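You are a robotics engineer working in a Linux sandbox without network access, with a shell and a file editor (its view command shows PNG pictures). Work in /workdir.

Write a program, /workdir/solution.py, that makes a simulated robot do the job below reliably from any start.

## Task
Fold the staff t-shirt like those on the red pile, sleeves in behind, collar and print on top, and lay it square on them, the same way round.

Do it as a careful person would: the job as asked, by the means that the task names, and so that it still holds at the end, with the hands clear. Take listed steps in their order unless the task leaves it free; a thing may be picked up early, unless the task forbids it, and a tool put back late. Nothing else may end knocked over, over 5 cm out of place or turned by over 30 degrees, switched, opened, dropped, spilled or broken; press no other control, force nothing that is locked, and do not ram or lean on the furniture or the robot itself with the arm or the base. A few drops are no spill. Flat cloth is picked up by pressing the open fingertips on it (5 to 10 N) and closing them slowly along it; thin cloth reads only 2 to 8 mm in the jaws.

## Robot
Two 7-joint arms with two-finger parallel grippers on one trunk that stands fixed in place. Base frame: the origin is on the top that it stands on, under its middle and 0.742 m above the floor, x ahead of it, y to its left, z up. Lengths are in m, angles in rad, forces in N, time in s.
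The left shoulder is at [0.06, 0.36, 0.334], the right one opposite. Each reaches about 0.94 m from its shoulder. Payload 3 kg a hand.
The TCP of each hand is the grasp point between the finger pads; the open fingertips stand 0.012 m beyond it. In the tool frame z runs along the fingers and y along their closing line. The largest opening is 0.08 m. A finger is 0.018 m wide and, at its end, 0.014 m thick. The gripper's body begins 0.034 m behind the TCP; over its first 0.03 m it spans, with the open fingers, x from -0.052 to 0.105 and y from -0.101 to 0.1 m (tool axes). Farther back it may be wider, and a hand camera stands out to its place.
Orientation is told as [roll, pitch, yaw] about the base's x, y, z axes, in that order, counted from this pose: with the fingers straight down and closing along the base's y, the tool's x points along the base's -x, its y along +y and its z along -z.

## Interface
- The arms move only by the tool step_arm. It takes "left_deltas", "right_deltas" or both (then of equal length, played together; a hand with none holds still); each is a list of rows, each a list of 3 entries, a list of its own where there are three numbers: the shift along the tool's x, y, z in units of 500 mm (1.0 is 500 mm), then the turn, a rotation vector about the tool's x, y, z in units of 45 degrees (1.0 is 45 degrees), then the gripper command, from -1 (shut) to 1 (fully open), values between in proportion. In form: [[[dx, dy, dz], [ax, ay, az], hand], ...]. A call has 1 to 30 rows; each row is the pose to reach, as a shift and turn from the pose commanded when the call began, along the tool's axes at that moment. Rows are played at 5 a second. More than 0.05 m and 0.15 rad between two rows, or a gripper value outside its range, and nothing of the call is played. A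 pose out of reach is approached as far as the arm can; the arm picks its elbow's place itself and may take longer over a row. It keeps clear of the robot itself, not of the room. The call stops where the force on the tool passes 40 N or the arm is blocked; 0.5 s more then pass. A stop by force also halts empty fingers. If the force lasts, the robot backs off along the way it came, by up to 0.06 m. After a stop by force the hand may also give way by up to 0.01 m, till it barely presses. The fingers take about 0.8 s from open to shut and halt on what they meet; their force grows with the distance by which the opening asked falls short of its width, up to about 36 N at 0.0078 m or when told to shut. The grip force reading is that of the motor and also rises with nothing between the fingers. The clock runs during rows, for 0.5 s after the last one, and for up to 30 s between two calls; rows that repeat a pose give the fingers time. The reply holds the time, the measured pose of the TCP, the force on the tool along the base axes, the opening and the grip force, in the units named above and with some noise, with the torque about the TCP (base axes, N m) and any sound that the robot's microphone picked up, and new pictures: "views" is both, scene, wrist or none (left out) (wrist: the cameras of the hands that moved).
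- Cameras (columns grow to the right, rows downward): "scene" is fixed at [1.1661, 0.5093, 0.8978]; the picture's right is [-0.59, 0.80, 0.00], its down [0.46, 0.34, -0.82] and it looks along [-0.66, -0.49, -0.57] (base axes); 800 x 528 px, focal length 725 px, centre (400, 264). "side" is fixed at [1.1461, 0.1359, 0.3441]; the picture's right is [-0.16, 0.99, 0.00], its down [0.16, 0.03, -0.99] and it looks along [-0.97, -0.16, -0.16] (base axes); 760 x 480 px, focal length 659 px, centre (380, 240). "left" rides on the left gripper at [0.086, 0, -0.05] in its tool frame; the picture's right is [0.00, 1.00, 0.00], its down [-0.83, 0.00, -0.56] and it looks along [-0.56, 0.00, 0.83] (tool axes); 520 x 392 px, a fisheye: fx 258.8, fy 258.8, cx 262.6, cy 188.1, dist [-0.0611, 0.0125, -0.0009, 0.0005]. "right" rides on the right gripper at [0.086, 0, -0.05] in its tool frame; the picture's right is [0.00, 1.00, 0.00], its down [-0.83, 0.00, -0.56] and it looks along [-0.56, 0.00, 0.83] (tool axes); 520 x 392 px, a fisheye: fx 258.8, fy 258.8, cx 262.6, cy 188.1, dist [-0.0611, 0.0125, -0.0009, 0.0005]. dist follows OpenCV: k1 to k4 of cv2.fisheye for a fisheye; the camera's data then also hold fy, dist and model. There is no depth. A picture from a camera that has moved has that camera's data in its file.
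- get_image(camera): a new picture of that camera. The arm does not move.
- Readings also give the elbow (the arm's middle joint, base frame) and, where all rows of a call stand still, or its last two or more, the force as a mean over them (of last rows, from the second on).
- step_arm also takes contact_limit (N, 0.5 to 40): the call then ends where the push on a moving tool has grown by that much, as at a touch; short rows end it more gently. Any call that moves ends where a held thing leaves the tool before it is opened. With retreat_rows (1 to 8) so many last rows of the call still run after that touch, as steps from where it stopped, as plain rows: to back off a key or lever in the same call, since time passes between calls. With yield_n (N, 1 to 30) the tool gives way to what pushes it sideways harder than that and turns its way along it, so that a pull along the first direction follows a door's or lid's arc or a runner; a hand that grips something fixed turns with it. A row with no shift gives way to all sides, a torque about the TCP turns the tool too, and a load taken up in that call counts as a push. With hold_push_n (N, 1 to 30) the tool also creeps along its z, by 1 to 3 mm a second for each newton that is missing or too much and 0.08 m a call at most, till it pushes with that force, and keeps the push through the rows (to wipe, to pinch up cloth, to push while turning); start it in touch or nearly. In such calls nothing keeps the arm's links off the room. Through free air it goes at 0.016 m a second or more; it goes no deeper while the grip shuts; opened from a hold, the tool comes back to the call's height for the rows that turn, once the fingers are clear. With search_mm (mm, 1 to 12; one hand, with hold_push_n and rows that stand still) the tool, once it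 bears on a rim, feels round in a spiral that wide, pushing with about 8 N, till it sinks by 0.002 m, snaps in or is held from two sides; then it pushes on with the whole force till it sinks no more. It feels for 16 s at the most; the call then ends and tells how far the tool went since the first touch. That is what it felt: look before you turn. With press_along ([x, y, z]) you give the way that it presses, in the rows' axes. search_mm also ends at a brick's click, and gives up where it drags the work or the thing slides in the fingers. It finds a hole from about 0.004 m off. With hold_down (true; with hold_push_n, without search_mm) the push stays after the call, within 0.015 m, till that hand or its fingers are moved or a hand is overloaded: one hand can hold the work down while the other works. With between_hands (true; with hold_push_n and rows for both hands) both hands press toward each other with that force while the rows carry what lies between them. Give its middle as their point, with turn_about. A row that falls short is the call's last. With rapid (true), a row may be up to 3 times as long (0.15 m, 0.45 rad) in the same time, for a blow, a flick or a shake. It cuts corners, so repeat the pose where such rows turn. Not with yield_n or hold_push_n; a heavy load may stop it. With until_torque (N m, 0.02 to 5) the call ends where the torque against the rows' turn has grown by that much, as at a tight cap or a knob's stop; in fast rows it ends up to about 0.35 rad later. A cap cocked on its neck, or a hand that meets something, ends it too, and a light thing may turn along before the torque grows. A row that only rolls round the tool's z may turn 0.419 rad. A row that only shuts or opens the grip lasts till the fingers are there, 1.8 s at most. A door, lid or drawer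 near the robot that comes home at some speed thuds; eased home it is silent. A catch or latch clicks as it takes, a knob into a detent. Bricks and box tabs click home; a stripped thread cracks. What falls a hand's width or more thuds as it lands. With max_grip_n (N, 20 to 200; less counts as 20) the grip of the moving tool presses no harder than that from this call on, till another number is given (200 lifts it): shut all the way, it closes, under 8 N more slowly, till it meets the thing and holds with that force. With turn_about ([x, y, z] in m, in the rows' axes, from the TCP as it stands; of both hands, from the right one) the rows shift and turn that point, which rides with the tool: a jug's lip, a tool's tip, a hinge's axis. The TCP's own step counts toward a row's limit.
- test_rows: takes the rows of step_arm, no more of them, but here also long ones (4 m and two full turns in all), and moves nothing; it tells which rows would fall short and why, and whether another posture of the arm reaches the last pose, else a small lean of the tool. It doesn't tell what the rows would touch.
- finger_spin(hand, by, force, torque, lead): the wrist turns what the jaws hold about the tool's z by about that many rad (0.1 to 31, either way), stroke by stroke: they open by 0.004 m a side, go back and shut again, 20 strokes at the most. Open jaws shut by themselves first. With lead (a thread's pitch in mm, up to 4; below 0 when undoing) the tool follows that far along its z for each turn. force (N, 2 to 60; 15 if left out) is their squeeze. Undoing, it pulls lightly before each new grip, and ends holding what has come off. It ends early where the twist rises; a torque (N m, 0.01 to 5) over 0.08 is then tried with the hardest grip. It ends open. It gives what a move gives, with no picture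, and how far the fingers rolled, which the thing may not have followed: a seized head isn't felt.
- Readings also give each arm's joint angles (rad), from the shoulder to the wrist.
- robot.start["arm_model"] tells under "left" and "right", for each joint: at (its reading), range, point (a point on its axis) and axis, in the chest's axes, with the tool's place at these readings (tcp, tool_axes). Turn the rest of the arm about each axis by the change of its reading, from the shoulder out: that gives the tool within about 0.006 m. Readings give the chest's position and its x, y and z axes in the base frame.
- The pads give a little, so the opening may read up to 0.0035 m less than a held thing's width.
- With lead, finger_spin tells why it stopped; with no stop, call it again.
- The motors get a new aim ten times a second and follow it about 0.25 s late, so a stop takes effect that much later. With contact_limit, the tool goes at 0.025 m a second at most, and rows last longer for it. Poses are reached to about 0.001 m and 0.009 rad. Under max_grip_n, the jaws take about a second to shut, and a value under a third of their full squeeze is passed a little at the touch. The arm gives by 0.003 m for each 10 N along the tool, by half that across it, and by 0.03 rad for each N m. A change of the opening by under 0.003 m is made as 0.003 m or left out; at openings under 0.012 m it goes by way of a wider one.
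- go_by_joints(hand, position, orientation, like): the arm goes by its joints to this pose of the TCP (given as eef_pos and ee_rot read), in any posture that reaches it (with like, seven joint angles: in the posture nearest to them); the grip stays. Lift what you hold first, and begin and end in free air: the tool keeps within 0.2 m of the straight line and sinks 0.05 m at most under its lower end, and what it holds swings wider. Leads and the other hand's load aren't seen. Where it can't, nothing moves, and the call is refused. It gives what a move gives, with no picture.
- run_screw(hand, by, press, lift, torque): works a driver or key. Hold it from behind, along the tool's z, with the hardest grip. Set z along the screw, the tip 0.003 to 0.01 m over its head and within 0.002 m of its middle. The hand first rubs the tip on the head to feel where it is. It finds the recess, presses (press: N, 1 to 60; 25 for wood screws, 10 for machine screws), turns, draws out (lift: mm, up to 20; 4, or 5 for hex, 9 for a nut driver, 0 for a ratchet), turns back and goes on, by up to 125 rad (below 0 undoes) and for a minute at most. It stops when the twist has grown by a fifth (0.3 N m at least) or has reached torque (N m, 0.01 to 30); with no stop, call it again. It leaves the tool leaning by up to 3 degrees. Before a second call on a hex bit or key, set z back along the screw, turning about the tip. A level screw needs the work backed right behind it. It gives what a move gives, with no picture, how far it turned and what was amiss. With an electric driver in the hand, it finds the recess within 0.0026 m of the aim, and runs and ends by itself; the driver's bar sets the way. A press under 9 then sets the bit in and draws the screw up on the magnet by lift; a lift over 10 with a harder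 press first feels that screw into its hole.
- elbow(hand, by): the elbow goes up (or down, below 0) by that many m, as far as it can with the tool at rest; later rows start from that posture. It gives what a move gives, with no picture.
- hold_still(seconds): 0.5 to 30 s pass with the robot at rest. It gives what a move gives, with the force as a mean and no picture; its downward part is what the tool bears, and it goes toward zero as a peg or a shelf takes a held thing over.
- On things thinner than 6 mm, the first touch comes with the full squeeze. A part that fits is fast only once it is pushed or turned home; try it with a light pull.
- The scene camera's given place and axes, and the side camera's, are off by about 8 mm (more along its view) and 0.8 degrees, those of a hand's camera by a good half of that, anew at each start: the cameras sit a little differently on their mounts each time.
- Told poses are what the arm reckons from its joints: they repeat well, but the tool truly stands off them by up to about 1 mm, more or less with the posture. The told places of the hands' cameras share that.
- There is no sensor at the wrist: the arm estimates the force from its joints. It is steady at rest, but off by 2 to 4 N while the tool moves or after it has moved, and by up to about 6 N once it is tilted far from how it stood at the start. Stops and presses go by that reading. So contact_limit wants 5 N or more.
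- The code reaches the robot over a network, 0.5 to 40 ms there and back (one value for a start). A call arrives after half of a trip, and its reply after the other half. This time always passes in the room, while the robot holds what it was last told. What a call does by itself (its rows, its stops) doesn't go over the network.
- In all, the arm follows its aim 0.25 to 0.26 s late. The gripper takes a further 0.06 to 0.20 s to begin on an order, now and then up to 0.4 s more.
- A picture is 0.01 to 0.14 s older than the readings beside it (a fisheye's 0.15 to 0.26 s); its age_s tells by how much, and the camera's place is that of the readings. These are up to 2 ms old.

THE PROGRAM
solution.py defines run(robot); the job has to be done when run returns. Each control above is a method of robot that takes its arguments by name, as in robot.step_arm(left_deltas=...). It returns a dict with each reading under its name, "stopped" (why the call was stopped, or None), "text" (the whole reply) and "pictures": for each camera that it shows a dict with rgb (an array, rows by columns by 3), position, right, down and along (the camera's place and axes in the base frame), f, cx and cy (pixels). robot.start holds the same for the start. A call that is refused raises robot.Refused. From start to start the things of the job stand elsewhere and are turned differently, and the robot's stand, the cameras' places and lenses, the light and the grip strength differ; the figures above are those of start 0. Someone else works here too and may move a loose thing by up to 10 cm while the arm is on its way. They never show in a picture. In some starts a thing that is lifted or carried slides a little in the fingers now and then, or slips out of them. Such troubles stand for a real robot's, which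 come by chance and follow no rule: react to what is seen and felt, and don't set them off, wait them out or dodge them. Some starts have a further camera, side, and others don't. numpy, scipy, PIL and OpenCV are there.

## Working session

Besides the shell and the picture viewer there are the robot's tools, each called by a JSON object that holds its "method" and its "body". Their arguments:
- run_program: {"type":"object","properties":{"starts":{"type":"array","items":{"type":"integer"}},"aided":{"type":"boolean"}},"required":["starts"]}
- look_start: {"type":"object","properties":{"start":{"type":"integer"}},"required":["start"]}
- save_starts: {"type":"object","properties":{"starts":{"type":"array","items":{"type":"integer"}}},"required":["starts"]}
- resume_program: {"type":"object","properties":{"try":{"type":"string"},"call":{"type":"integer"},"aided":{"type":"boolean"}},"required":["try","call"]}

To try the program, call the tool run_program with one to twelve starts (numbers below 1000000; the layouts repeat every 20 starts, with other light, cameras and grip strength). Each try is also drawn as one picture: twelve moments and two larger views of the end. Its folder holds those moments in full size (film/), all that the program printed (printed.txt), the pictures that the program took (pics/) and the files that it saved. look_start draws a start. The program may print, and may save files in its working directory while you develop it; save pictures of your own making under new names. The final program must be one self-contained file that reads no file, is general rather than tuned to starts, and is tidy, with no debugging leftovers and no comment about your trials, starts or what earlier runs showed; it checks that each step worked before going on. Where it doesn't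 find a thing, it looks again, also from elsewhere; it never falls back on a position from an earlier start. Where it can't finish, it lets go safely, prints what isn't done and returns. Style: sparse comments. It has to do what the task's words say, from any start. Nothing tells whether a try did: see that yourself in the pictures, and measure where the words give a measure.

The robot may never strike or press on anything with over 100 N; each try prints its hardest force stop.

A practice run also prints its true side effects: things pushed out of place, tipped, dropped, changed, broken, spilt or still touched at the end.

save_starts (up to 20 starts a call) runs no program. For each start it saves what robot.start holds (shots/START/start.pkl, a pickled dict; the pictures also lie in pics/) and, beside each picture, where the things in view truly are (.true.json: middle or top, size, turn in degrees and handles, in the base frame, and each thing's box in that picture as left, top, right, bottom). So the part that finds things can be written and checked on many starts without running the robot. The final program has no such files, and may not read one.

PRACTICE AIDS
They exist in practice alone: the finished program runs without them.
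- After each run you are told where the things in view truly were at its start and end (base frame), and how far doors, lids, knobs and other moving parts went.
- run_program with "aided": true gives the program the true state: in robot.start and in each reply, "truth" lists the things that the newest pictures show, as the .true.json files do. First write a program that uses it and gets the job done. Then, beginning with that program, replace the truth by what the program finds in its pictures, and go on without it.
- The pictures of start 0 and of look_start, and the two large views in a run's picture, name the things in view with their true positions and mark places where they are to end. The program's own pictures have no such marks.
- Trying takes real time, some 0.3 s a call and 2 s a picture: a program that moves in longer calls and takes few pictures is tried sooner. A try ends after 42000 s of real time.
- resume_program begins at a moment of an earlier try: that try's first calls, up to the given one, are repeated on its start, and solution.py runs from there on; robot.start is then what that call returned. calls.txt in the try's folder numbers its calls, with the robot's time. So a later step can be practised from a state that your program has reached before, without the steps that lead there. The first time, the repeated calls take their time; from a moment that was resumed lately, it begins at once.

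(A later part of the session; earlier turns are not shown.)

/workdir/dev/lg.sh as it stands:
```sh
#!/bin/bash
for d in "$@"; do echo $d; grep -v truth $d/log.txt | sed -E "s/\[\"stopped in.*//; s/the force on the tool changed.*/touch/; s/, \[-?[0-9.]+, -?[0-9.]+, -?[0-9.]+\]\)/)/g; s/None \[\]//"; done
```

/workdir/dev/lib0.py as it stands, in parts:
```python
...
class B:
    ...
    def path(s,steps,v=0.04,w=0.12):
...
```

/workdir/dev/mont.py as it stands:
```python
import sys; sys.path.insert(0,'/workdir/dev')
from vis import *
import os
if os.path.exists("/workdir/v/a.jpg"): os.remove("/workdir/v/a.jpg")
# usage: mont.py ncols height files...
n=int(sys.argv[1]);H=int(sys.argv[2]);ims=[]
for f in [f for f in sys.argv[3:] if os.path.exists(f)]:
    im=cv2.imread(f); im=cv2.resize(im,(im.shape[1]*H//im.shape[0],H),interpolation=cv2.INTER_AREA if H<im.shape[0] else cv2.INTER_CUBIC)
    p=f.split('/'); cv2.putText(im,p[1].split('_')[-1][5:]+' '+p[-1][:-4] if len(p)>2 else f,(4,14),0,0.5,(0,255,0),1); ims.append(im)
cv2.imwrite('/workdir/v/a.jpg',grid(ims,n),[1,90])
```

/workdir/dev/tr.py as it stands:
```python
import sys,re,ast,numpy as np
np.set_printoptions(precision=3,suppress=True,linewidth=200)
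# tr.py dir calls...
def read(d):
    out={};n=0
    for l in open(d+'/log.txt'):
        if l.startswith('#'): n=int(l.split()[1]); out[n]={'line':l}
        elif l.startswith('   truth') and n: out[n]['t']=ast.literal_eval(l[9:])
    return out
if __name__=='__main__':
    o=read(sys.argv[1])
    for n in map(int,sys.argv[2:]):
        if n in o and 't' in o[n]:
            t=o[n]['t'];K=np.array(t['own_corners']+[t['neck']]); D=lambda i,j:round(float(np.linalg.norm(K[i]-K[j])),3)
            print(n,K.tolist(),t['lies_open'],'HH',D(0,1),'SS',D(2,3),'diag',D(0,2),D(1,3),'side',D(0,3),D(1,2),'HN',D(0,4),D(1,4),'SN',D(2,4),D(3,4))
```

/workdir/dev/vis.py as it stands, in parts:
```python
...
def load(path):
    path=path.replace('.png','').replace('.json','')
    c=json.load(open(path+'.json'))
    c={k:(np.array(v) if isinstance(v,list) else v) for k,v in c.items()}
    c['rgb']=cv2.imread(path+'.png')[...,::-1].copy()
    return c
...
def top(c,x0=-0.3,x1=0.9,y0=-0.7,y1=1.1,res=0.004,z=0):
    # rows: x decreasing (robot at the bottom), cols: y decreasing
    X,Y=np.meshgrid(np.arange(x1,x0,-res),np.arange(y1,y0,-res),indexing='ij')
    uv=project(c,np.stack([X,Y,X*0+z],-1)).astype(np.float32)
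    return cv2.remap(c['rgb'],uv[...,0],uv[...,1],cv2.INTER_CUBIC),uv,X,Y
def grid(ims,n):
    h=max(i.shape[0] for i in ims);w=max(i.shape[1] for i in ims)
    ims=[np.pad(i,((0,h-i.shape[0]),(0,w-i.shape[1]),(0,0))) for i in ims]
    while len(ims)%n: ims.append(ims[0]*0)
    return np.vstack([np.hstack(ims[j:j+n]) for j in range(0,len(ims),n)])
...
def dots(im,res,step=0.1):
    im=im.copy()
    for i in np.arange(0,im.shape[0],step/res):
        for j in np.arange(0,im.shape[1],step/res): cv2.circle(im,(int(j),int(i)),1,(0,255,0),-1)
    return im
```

View /workdir/v/a.jpg

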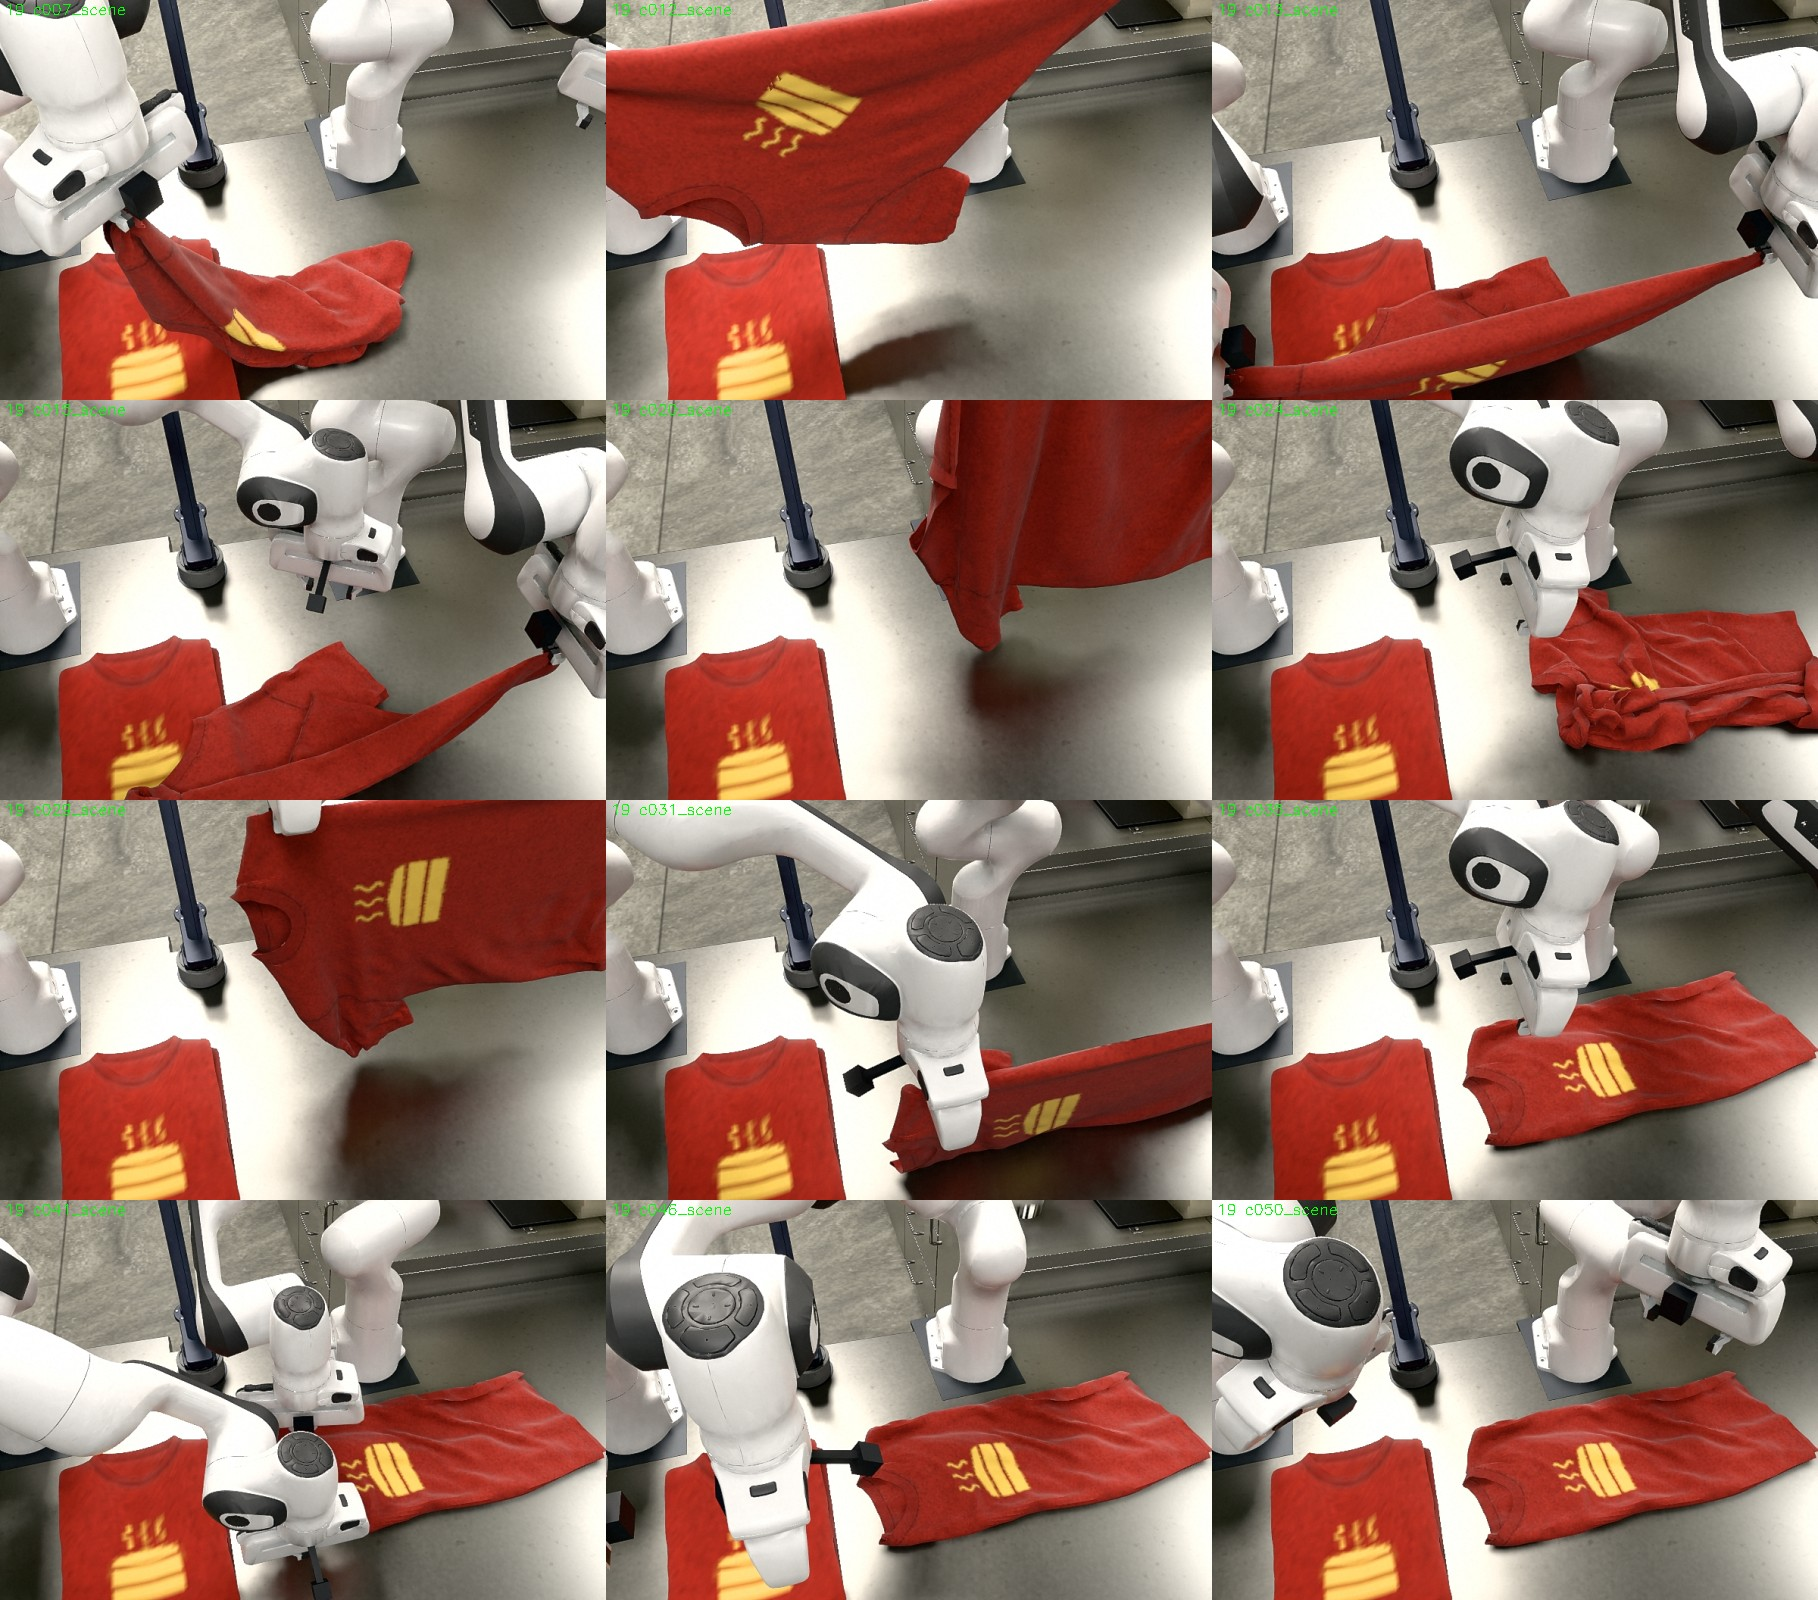

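View /workdir/start0/pics/000_scene.png

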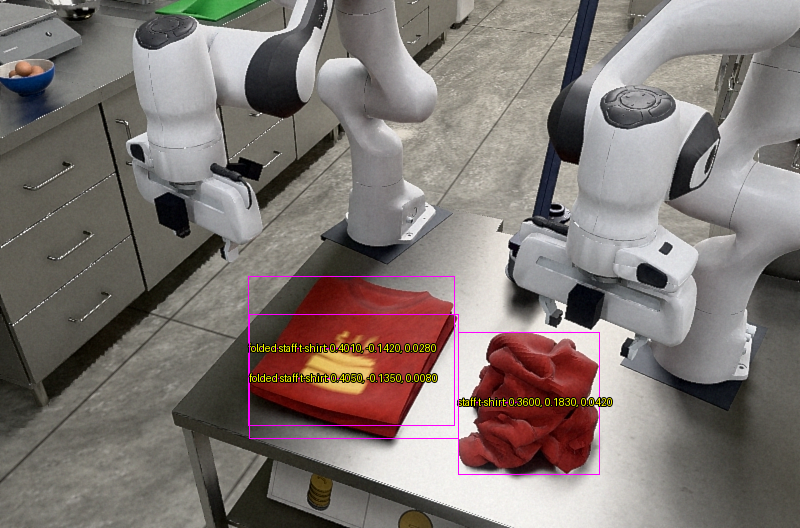

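```bash
cd /workdir && d=runs/007_start19; python3 dev/mont.py 3 420 $d/c021_side.png $d/c024_left.png $d/c024_right.png $d/c030_side.png $d/c035_left.png $d/c035_right.png $d/c032_scene.png $d/c050_left.png $d/c051_side.png; python3 dev/tr.py $d 20 24 29 35; cp v/a.jpg v/b.jpg; d=runs/007_start8; ls $d | grep png | tr '\n' ' '; python3 dev/mont.py 4 300 $d/c*_scene.png
```

```text
20 [[0.262, 0.754, 0.588], [0.325, 0.749, 0.187], [0.299, 0.272, 0.03], [0.272, 0.271, 0.714], [0.29, 0.19, 0.366]] 0.12 HH 0.406 SS 0.685 diag 0.738 0.713 side 0.499 0.503 HN 0.607 0.588 SN 0.346 0.358
24 [[0.448, 0.741, 0.001], [0.324, 0.736, 0.011], [0.215, 0.271, 0.0], [0.456, 0.277, 0.041], [0.4, 0.233, 0.001]] 0.45 HH 0.125 SS 0.245 diag 0.525 0.479 side 0.466 0.478 HN 0.51 0.509 SN 0.189 0.082
29 [[0.347, 0.721, 0.154], [0.29, 0.712, 0.452], [0.281, 0.168, 0.386], [0.32, 0.241, 0.039], [0.289, 0.081, 0.354]] 0.1 HH 0.304 SS 0.357 diag 0.603 0.627 side 0.494 0.548 HN 0.673 0.639 SN 0.093 0.355
35 [[0.375, 0.709, 0.001], [0.251, 0.662, 0.001], [0.333, 0.166, 0.004], [0.304, 0.238, 0.007], [0.389, 0.071, 0.001]] 0.48 HH 0.133 SS 0.078 diag 0.545 0.427 side 0.476 0.503 HN 0.638 0.607 SN 0.11 0.187
c001_left.png c001_right.png c002_left.png c002_right.png c007_scene.png c008_left.png c012_left.png c012_right.png c012_scene.png c013_left.png c013_right.png c013_scene.png c015_right.png c015_scene.png c020_scene.png c021_side.png c024_left.png c024_right.png c024_scene.png c029_left.png c029_right.png c029_scene.png c030_side.png c031_scene.png c032_left.png c032_right.png c032_scene.png c035_left.png c035_right.png c035_scene.png c041_left.png c041_right.png c041_scene.png c042_side.png c044_left.png c044_right.png c044_scene.png c045_side.png c046_scene.png c047_left.png c047_right.png c047_scene.png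 c050_left.png c050_right.png c050_scene.png c051_side.png film.png 
```

View /workdir/v/b.jpg

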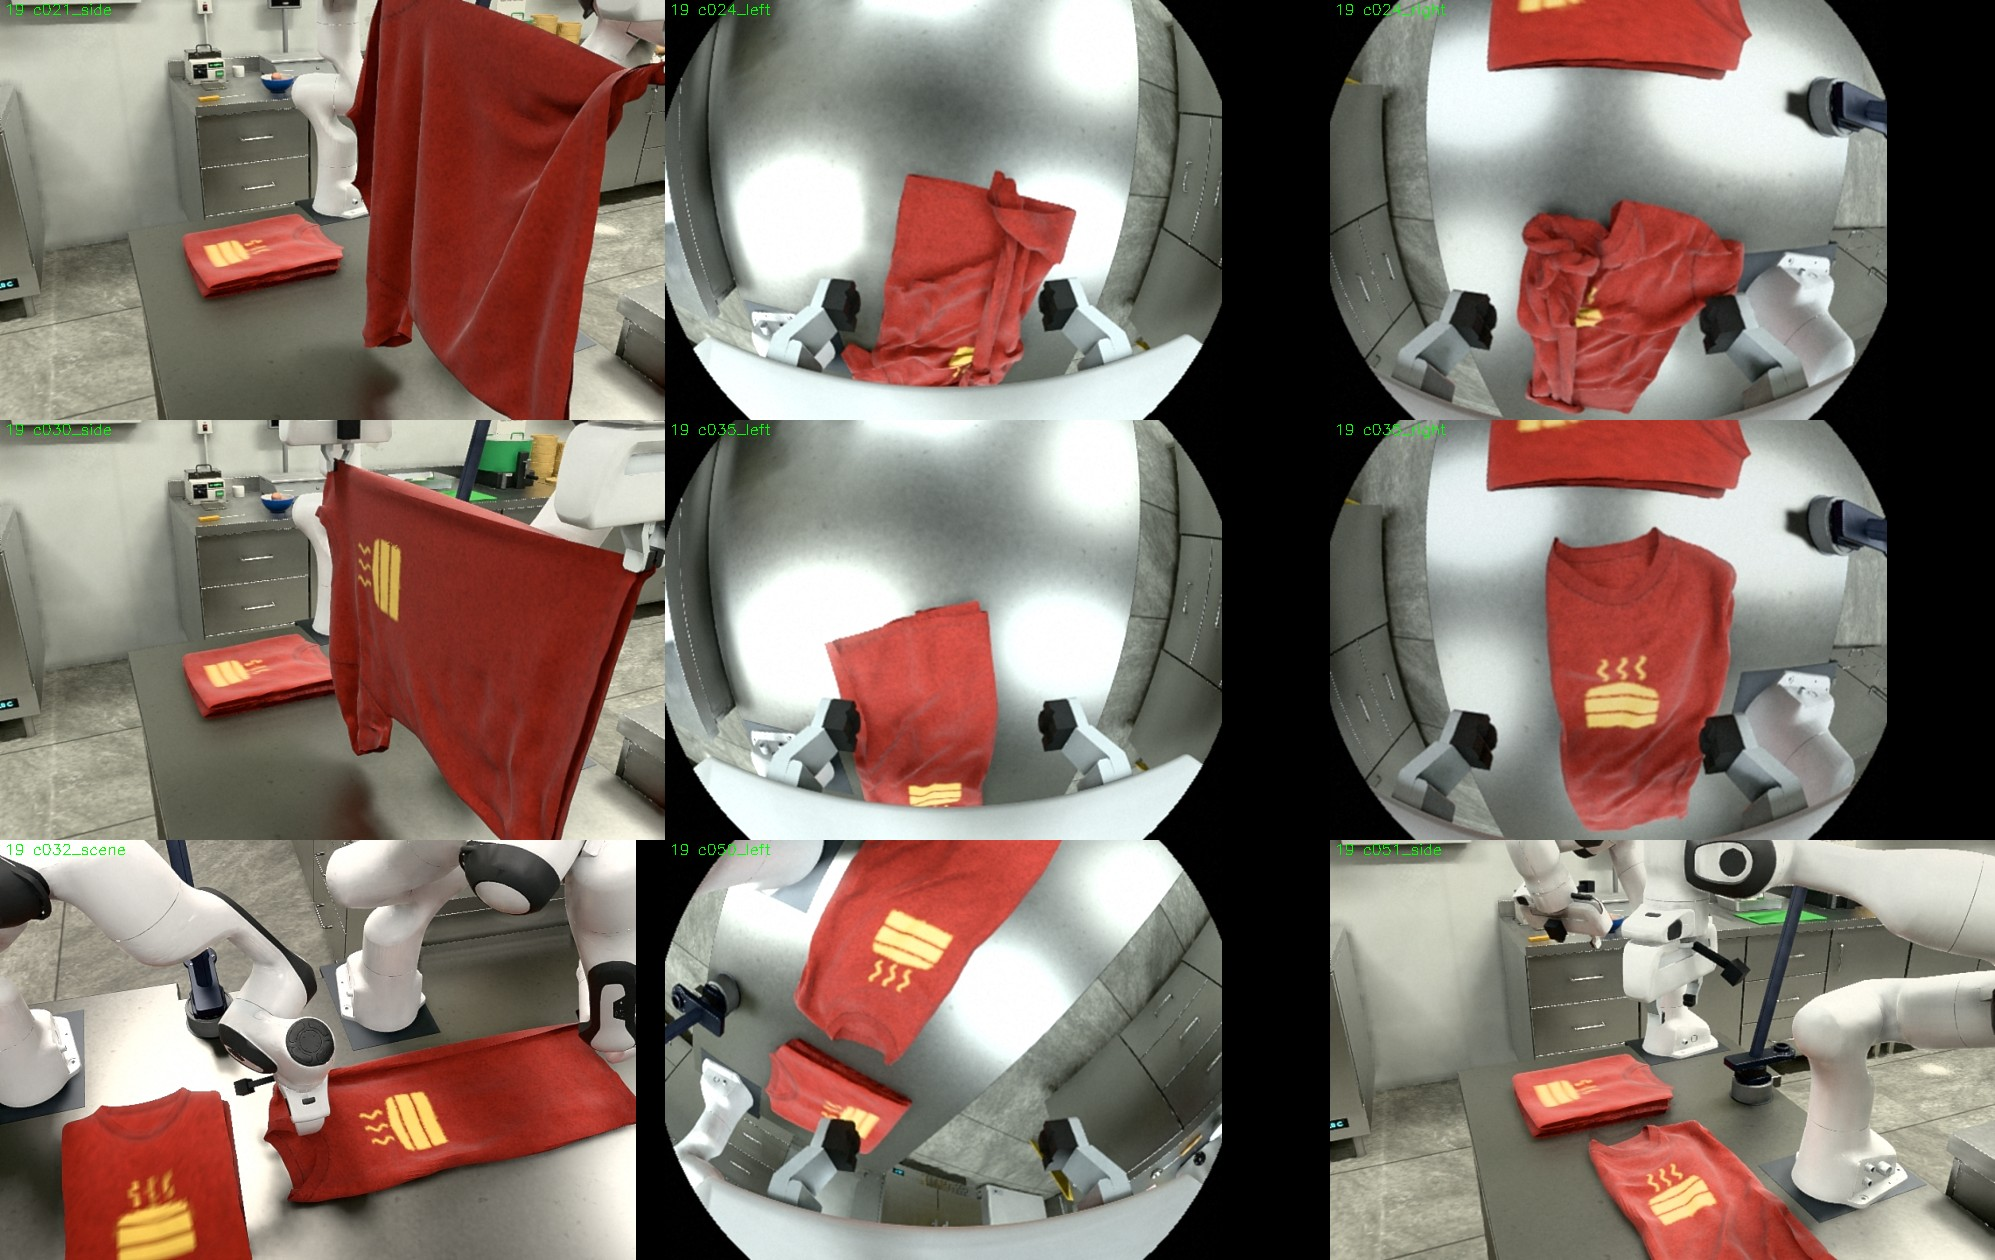

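View /workdir/v/a.jpg

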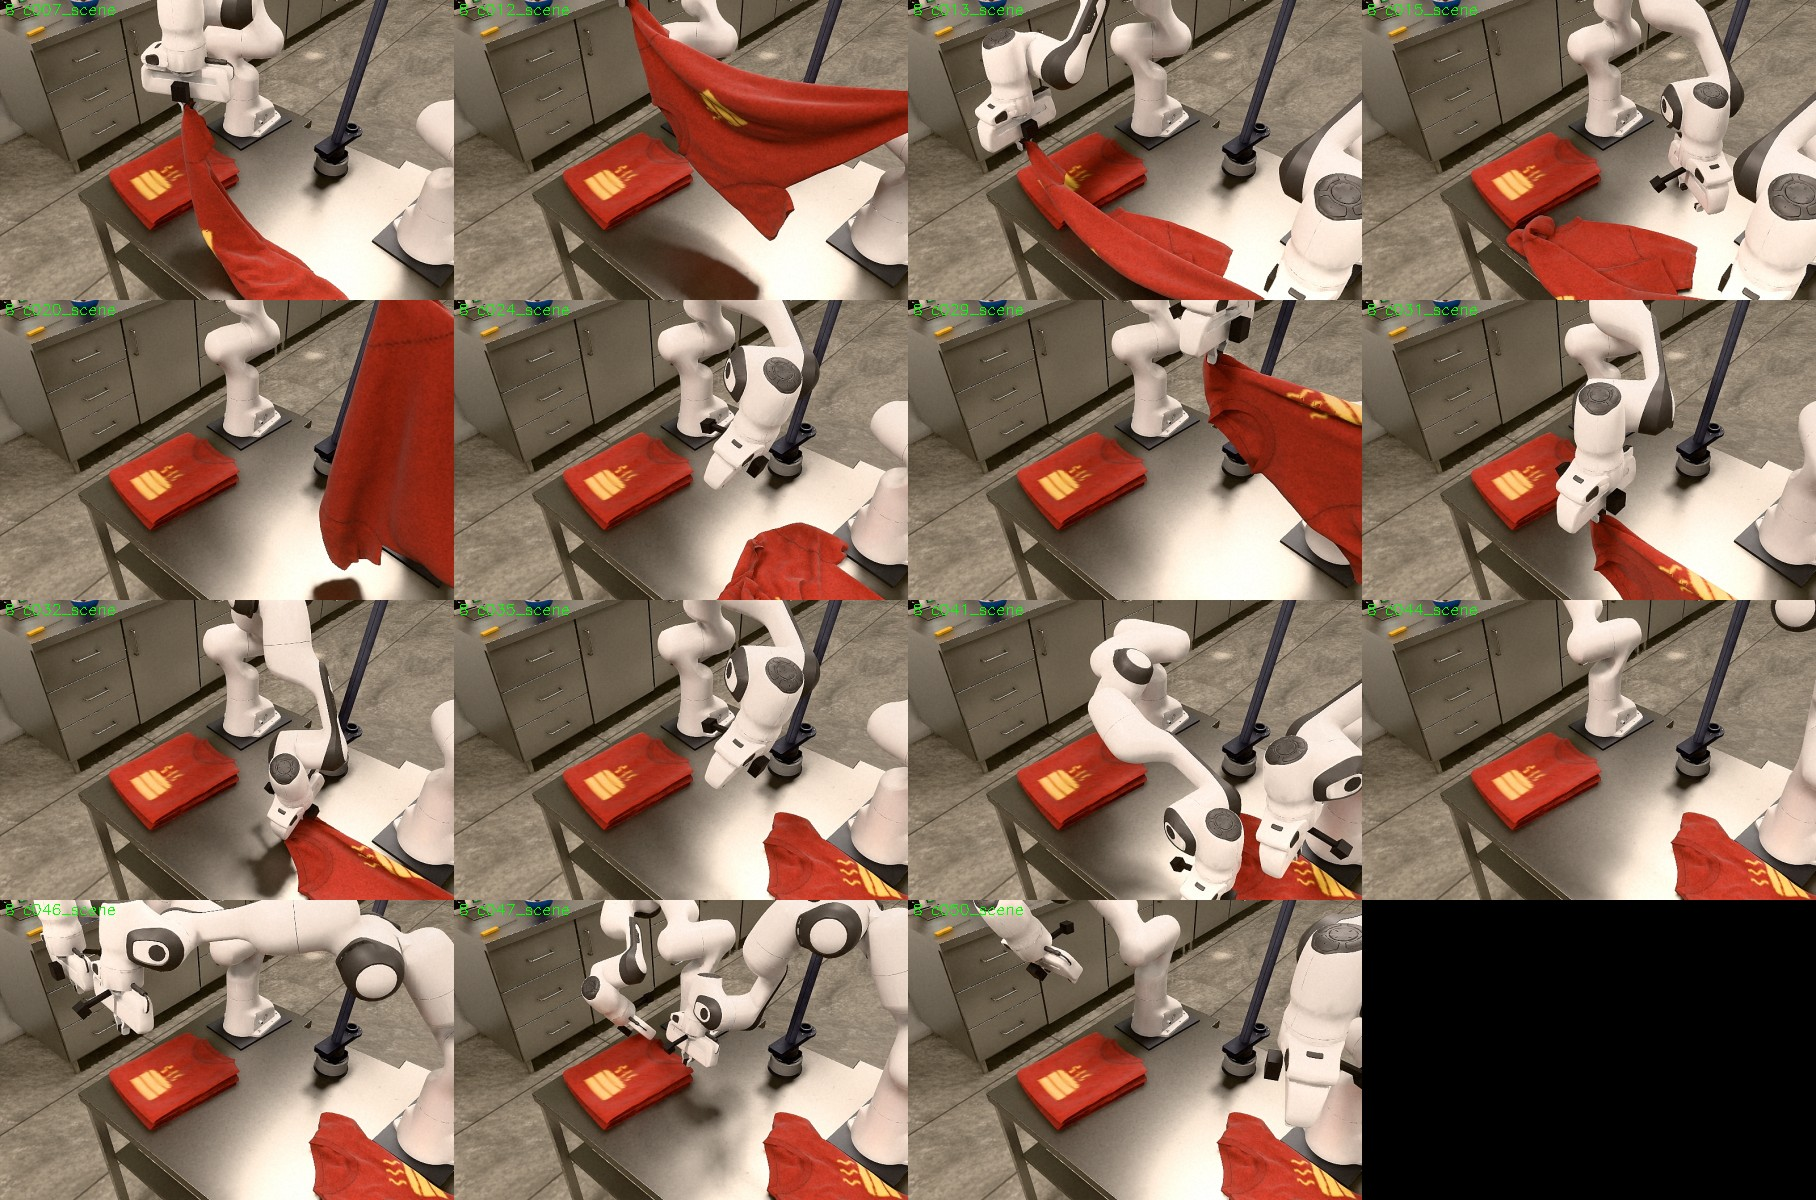

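```bash
cd /workdir && cat > dev/tops.py <<'E'
import sys; sys.path.insert(0,'dev')
from vis import *
ims=[]
for s in sys.argv[1:]:
    acc=None
    for cam in ('left','right'):
        c=load(f'runs/007_start{s}/c001_{cam}')
        im,uv,X,Y=top(c,-0.4,1.0,-0.9,1.0,0.004)
        if acc is None: acc=im
        else:
            m=Y<0.16; acc[m]=im[m]
    acc=dots(acc,0.004)
    for p in((0,0),(0.06,.36),(0.06,-.36)): cv2.circle(acc,(int((1.0-p[1])/.004),int((1.0-p[0])/.004)),4,(0,0,255),-1)
    cv2.putText(acc,s,(5,20),0,0.7,(0,255,0),2); ims.append(acc)
cv2.imwrite('v/a.jpg',grid(ims,4)[...,::-1],[1,90])
E
python3 dev/tops.py 0 1 3 8 9 13 15 19 5 12 16 17; python3 - <<'E'
import json
for s in range(20):
    t=json.load(open(f'/workdir/shots/{s}/pics/000_scene.true.json'))['things']
    print(s,[(x['name'][:6],[round(v,3) for v in x['centre'][:2]],x.get('yaw')) for x in t], [round(v,2) for v in t[[x['name'] for x in t].index('staff t-shirt')]['own_corners'][2]])
E
```

```text
0 [('staff ', [0.36, 0.183], None), ('folded', [0.401, -0.142], 107.0), ('folded', [0.405, -0.135], 104.0)] [0.5, 0.14, 0.01]
1 [('staff ', [0.405, 0.124], None), ('folded', [0.348, -0.193], 82.0), ('folded', [0.355, -0.188], 79.0)] [0.28, 0.2, 0.01]
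2 [('staff ', [0.311, 0.008], None), ('folded', [0.545, -0.277], 153.0), ('folded', [0.542, -0.27], 150.0)] [0.17, -0.04, 0.01]
3 [('staff ', [0.412, 0.079], None), ('folded', [0.36, -0.266], 89.0), ('folded', [0.365, -0.26], 86.0)] [0.28, 0.14, 0.01]
4 [('staff ', [0.311, -0.072], None), ('folded', [0.505, -0.331], 145.0), ('folded', [0.503, -0.323], 142.0)] [0.46, -0.05, 0.01]
5 [('staff ', [0.421, -0.047], None), ('folded', [0.56, -0.357], 132.0), ('folded', [0.56, -0.349], 130.0)] [0.27, -0.07, 0.0]
6 [('staff ', [0.391, 0.128], None), ('folded', [0.381, -0.168], 103.0), ('folded', [0.385, -0.161], 100.0)] [0.25, 0.17, 0.0]
7 [('staff ', [0.398, -0.067], None), ('folded', [0.58, -0.358], 155.0), ('folded', [0.577, -0.35], 152.0)] [0.54, -0.03, 0.01]
8 [('staff ', [0.376, 0.064], None), ('folded', [0.399, -0.299], 89.0), ('folded', [0.404, -0.293], 87.0)] [0.51, 0.0, 0.0]
9 [('staff ', [0.424, 0.104], None), ('folded', [0.355, -0.214], 81.0), ('folded', [0.361, -0.209], 79.0)] [0.3, 0.19, 0.01]
10 [('staff ', [0.314, 0.011], None), ('folded', [0.54, -0.328], 136.0), ('folded', [0.539, -0.32], 134.0)] [0.17, -0.03, 0.01]
11 [('staff ', [0.383, 0.114], None), ('folded', [0.383, -0.163], 105.0), ('folded', [0.387, -0.156], 102.0)] [0.53, 0.07, 0.01]
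12 [('staff ', [0.333, 0.055], None), ('folded', [0.595, -0.189], 155.0), ('folded', [0.592, -0.182], 152.0)] [0.2, -0.0, 0.01]
13 [('staff ', [0.396, 0.184], None), ('folded', [0.359, -0.103], 98.0), ('folded', [0.363, -0.097], 95.0)] [0.26, 0.24, 0.0]
14 [('staff ', [0.352, 0.025], None), ('folded', [0.531, -0.281], 147.0), ('folded', [0.53, -0.273], 144.0)] [0.2, -0.0, 0.01]
15 [('staff ', [0.374, 0.199], None), ('folded', [0.329, -0.141], 117.0), ('folded', [0.331, -0.133], 115.0)] [0.23, 0.25, 0.0]
16 [('staff ', [0.303, 0.069], None), ('folded', [0.558, -0.231], 157.0), ('folded', [0.555, -0.224], 154.0)] [0.17, 0.01, 0.01]
17 [('staff ', [0.3, -0.039], None), ('folded', [0.515, -0.348], 131.0), ('folded', [0.515, -0.34], 129.0)] [0.44, 0.0, 0.0]
18 [('staff ', [0.444, 0.007], None), ('folded', [0.515, -0.31], 128.0), ('folded', [0.516, -0.301], 126.0)] [0.29, 0.01, 0.01]
19 [('staff ', [0.495, 0.132], None), ('folded', [0.357, -0.151], 90.0), ('folded', [0.362, -0.145], 88.0)] [0.37, 0.22, 0.01]
```

View /workdir/v/a.jpg

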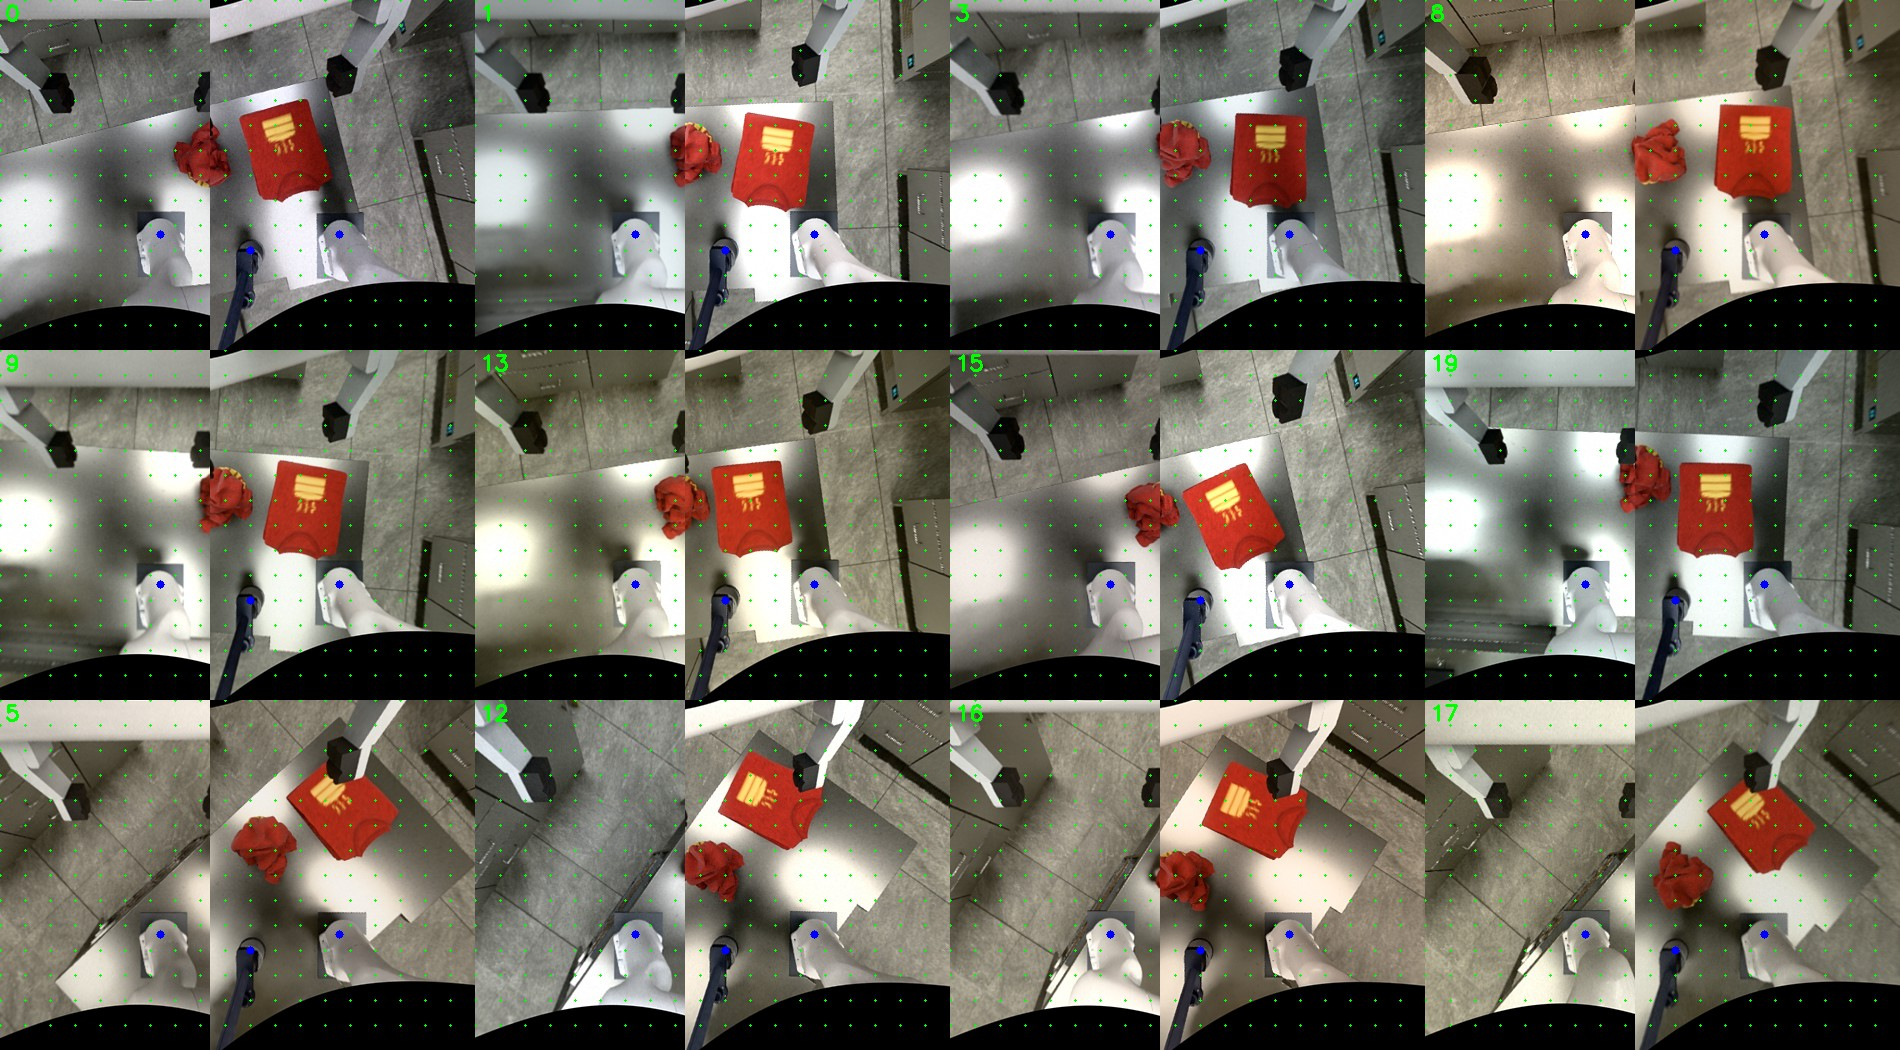

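```bash
cd /workdir && python3 dev/mont.py 4 330 $(for s in 0 1 3 8 9 13 15 19; do echo runs/007_start$s/c008_left.png; done) $(for s in 5 12 16 17; do echo runs/007_start$s/c008_right.png; done); for s in 0 1 3 8 9 13 15 19 5 12 16 17; do echo $s $(python3 dev/tr.py runs/007_start$s 8 | cut -d']' -f1-6); bash dev/lg.sh runs/007_start$s | grep -E '^# (9|11|12) ' | cut -c1-230; done
```

```text
0 8 [[0.333, 0.404, 0.003], [0.42, 0.272, 0.016], [0.49, 0.027, 0.395], [0.439, 0.332, -0.001], [0.501, 0.053, 0.079]
# 9 t 25.7 real 19.9 ('l', [0.3373, 0.3885, 0.0255], 0.0496) ('r', [0.4979, 0.0316, 0.3982], 0.0052) 
# 11 t 28.3 real 30.2 ('l', [0.3367, 0.3885, 0.0249], 0.0) ('r', [0.4977, 0.0319, 0.3981], 0.0052) 
# 12 t 31.7 real 62.3 ('l', [0.2326, 0.5252, 0.558], 0.0) ('r', [0.4082, -0.183, 0.5573], 0.0052) 
1 8 [[0.32, 0.348, -0.003], [0.385, 0.186, 0.016], [0.422, -0.093, 0.398], [0.477, 0.213, -0.005], [0.364, -0.071, 0.071]
# 9 t 26.8 real 21.3 ('l', [0.3207, 0.3348, 0.0208], 0.0471) ('r', [0.4159, -0.0979, 0.3931], 0.0059) stopped in row 3 (left hand): the force on the tool passed its limit at 76 N (the readings are from after the stop); the command
# 11 t 33.2 real 83.2 ('l', [0.3211, 0.3346, 0.0206], 0.0064) ('r', [0.4159, -0.0979, 0.3931], 0.0059) None ['stops so far: 1, the hardest at 76 N']
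# 12 t 36.4 real 58.6 ('l', [0.2597, 0.441, 0.5539], 0.0064) ('r', [0.2822, -0.2867, 0.5528], 0.0051) None ['stops so far: 1, the hardest at 76 N']
3 8 [[0.339, 0.31, -0.004], [0.412, 0.136, 0.003], [0.478, -0.094, 0.396], [0.446, 0.254, -0.002], [0.457, -0.071, 0.08]
# 9 t 27.3 real 23.1 ('l', [0.3421, 0.2934, 0.0186], 0.0498) ('r', [0.4678, -0.0988, 0.3947], 0.0061) 
# 11 t 30.7 real 51.8 ('l', [0.3423, 0.2933, 0.0159], 0.008) ('r', [0.4678, -0.0988, 0.3947], 0.0061) 
# 12 t 33.8 real 70.2 ('l', [0.2535, 0.4201, 0.553], 0.008) ('r', [0.353, -0.2987, 0.5557], 0.0053) 
8 8 [[0.364, 0.391, -0.002], [0.447, 0.191, 0.012], [0.457, -0.1, 0.388], [0.438, 0.26, -0.008], [0.445, -0.054, 0.072]
# 9 t 23.9 real 29.2 ('l', [0.3669, 0.3817, 0.015], 0.0504) ('r', [0.4651, -0.0972, 0.3894], 0.0053) 
# 11 t 26.9 real 33.7 ('l', [0.3671, 0.382, 0.0083], 0.0042) ('r', [0.4652, -0.097, 0.3894], 0.0053) 
# 12 t 30.8 real 77.7 ('l', [0.2544, 0.4229, 0.5507], 0.0038) ('r', [0.3513, -0.2992, 0.5488], 0.0053) 
9 8 [[0.335, 0.335, -0.004], [0.387, 0.169, 0.026], [0.411, -0.126, 0.39], [0.471, 0.199, -0.004], [0.391, -0.104, 0.068]
# 9 t 27.5 real 15.7 ('l', [0.3348, 0.3206, 0.0173], 0.05) ('r', [0.3993, -0.1328, 0.3923], 0.0065) 
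# 11 t 29.7 real 20.9 ('l', [0.3353, 0.321, 0.0168], 0.0044) ('r', [0.3993, -0.1325, 0.3923], 0.0065) 
# 12 t 32.8 real 57.7 ('l', [0.2594, 0.4147, 0.5534], 0.0042) ('r', [0.2587, -0.3176, 0.552], 0.0065) 
13 8 [[0.27, 0.347, -0.002], [0.409, 0.219, 0.009], [0.402, -0.046, 0.384], [0.45, 0.302, -0.008], [0.368, 0.001, 0.074]
# 9 t 23.3 real 26.6 ('l', [0.2719, 0.3317, 0.0272], 0.0442) ('r', [0.3989, -0.0478, 0.3874], 0.0061) stopped in row 3 (left hand): the force on the tool passed its limit at 72 N (the readings are from after the stop); the command
# 11 t 25.4 real 22.5 ('l', [0.2709, 0.3317, 0.0268], 0.0) ('r', [0.3988, -0.0475, 0.3872], 0.0061) None ['stops so far: 1, the hardest at 72 N']
# 12 t 28.7 real 63.1 ('l', [0.2667, 0.4947, 0.5486], 0.0) ('r', [0.2582, -0.2327, 0.5458], 0.0058) None ['stops so far: 1, the hardest at 72 N']
15 8 [[0.318, 0.327, -0.006], [0.433, 0.279, 0.027], [0.481, 0.031, 0.389], [0.393, 0.347, -0.007], [0.52, 0.058, 0.077]
# 9 t 22.9 real 28.2 ('l', [0.3238, 0.3102, 0.0232], 0.0461) ('r', [0.4769, 0.029, 0.3913], 0.0064) stopped in row 3 (left hand): the force on the tool passed its limit at 55 N (the readings are from after the stop); the commanded
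# 11 t 25.7 real 42.8 ('l', [0.3227, 0.3105, 0.0229], 0.007) ('r', [0.4768, 0.029, 0.3912], 0.0064) None ['stops so far: 1, the hardest at 55 N']
# 12 t 28.3 real 65.5 ('l', [0.2333, 0.5335, 0.5507], 0.0067) ('r', [0.3781, -0.1818, 0.5515], 0.0) stopped in row 12 (right hand): the held thing left the tool; the commanded pose is now the measured one ['stops so far: 1, the ha
19 8 [[0.319, 0.364, 0.011], [0.453, 0.142, 0.004], [0.435, -0.085, 0.392], [0.45, 0.208, 0.0], [0.404, -0.058, 0.089]
# 9 t 25.4 real 29.4 ('l', [0.3208, 0.3497, 0.0255], 0.0464) ('r', [0.4287, -0.0886, 0.3973], 0.0052) stopped in row 3 (left hand): the force on the tool passed its limit at 74 N (the readings are from after the stop); the command
# 11 t 27.9 real 33.7 ('l', [0.3206, 0.3503, 0.0252], 0.0028) ('r', [0.4286, -0.0885, 0.3973], 0.0052) None ['stops so far: 1, the hardest at 74 N']
# 12 t 31.0 real 59.5 ('l', [0.2922, 0.4532, 0.5585], 0.0026) ('r', [0.2892, -0.2731, 0.5571], 0.0052) None ['stops so far: 1, the hardest at 74 N']
5 8 [[0.334, 0.12, -0.006], [0.386, 0.147, 0.027], [0.495, 0.424, 0.39], [0.367, 0.029, 0.016], [0.356, 0.363, 0.098]
# 9 t 24.8 real 24.1 ('l', [0.4862, 0.4242, 0.3928], 0.0053) ('r', [0.338, 0.1351, 0.0168], 0.0495) 
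# 11 t 27.6 real 45.2 ('l', [0.4862, 0.4239, 0.3928], 0.0053) ('r', [0.3383, 0.1348, 0.0154], 0.012) 
# 12 t 30.9 real 97.0 ('l', [0.2912, 0.4132, 0.5528], 0.004) ('r', [0.2911, -0.3144, 0.5519], 0.0) stopped in row 15 (right hand): the held thing left the tool; the commanded pose is now the measured one ['stopped in row 15 (right
12 8 [[0.414, 0.09, -0.004], [0.372, 0.157, 0.037], [0.493, 0.427, 0.397], [0.358, 0.034, 0.023], [0.367, 0.369, 0.087]
# 9 t 24.5 real 32.6 ('l', [0.4839, 0.4257, 0.3943], 0.0048) ('r', [0.4183, 0.1053, 0.0204], 0.05) 
# 11 t 27.8 real 69.1 ('l', [0.4839, 0.4254, 0.3942], 0.0048) ('r', [0.4183, 0.1052, 0.0222], 0.004) 
# 12 t 30.9 real 69.7 ('l', [0.2885, 0.4454, 0.5549], 0.0044) ('r', [0.2828, -0.2397, 0.5544], 0.0036) stopped in row 13 (left hand): the force on the tool passed its limit at 41 N (the readings are from after the stop); the comma
16 8 [[0.343, 0.026, -0.001], [0.423, 0.137, 0.013], [0.495, 0.426, 0.391], [0.397, 0.024, 0.015], [0.359, 0.353, 0.099]
# 9 t 24.3 real 21.3 ('l', [0.4859, 0.4253, 0.3966], 0.0053) ('r', [0.3461, 0.0391, 0.019], 0.05) 
# 11 t 27.8 real 48.7 ('l', [0.486, 0.4249, 0.3966], 0.0053) ('r', [0.3466, 0.0401, 0.0136], 0.0042) 
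# 12 t 31.1 real 73.4 ('l', [0.2902, 0.4625, 0.5569], 0.0053) ('r', [0.2877, -0.2613, 0.5576], 0.0038) 
17 8 [[0.557, 0.481, -0.396], [0.465, 0.461, -0.156], [0.472, 0.426, 0.389], [0.449, 0.484, -0.285], [0.551, 0.504, 0.068]
# 9 t 24.0 real 15.2 ('l', [0.4836, 0.4264, 0.392], 0.0057) ('r', [0.4256, 0.008, 0.0165], 0.0499) 
# 11 t 26.5 real 12.4 ('l', [0.4836, 0.4261, 0.392], 0.0057) ('r', [0.4255, 0.0084, 0.0047], 0.0) 
# 12 t 30.0 real 53.9 ('l', [0.2595, 0.3856, 0.553], 0.0057) ('r', [0.26, -0.344, 0.5526], 0.0) 
```

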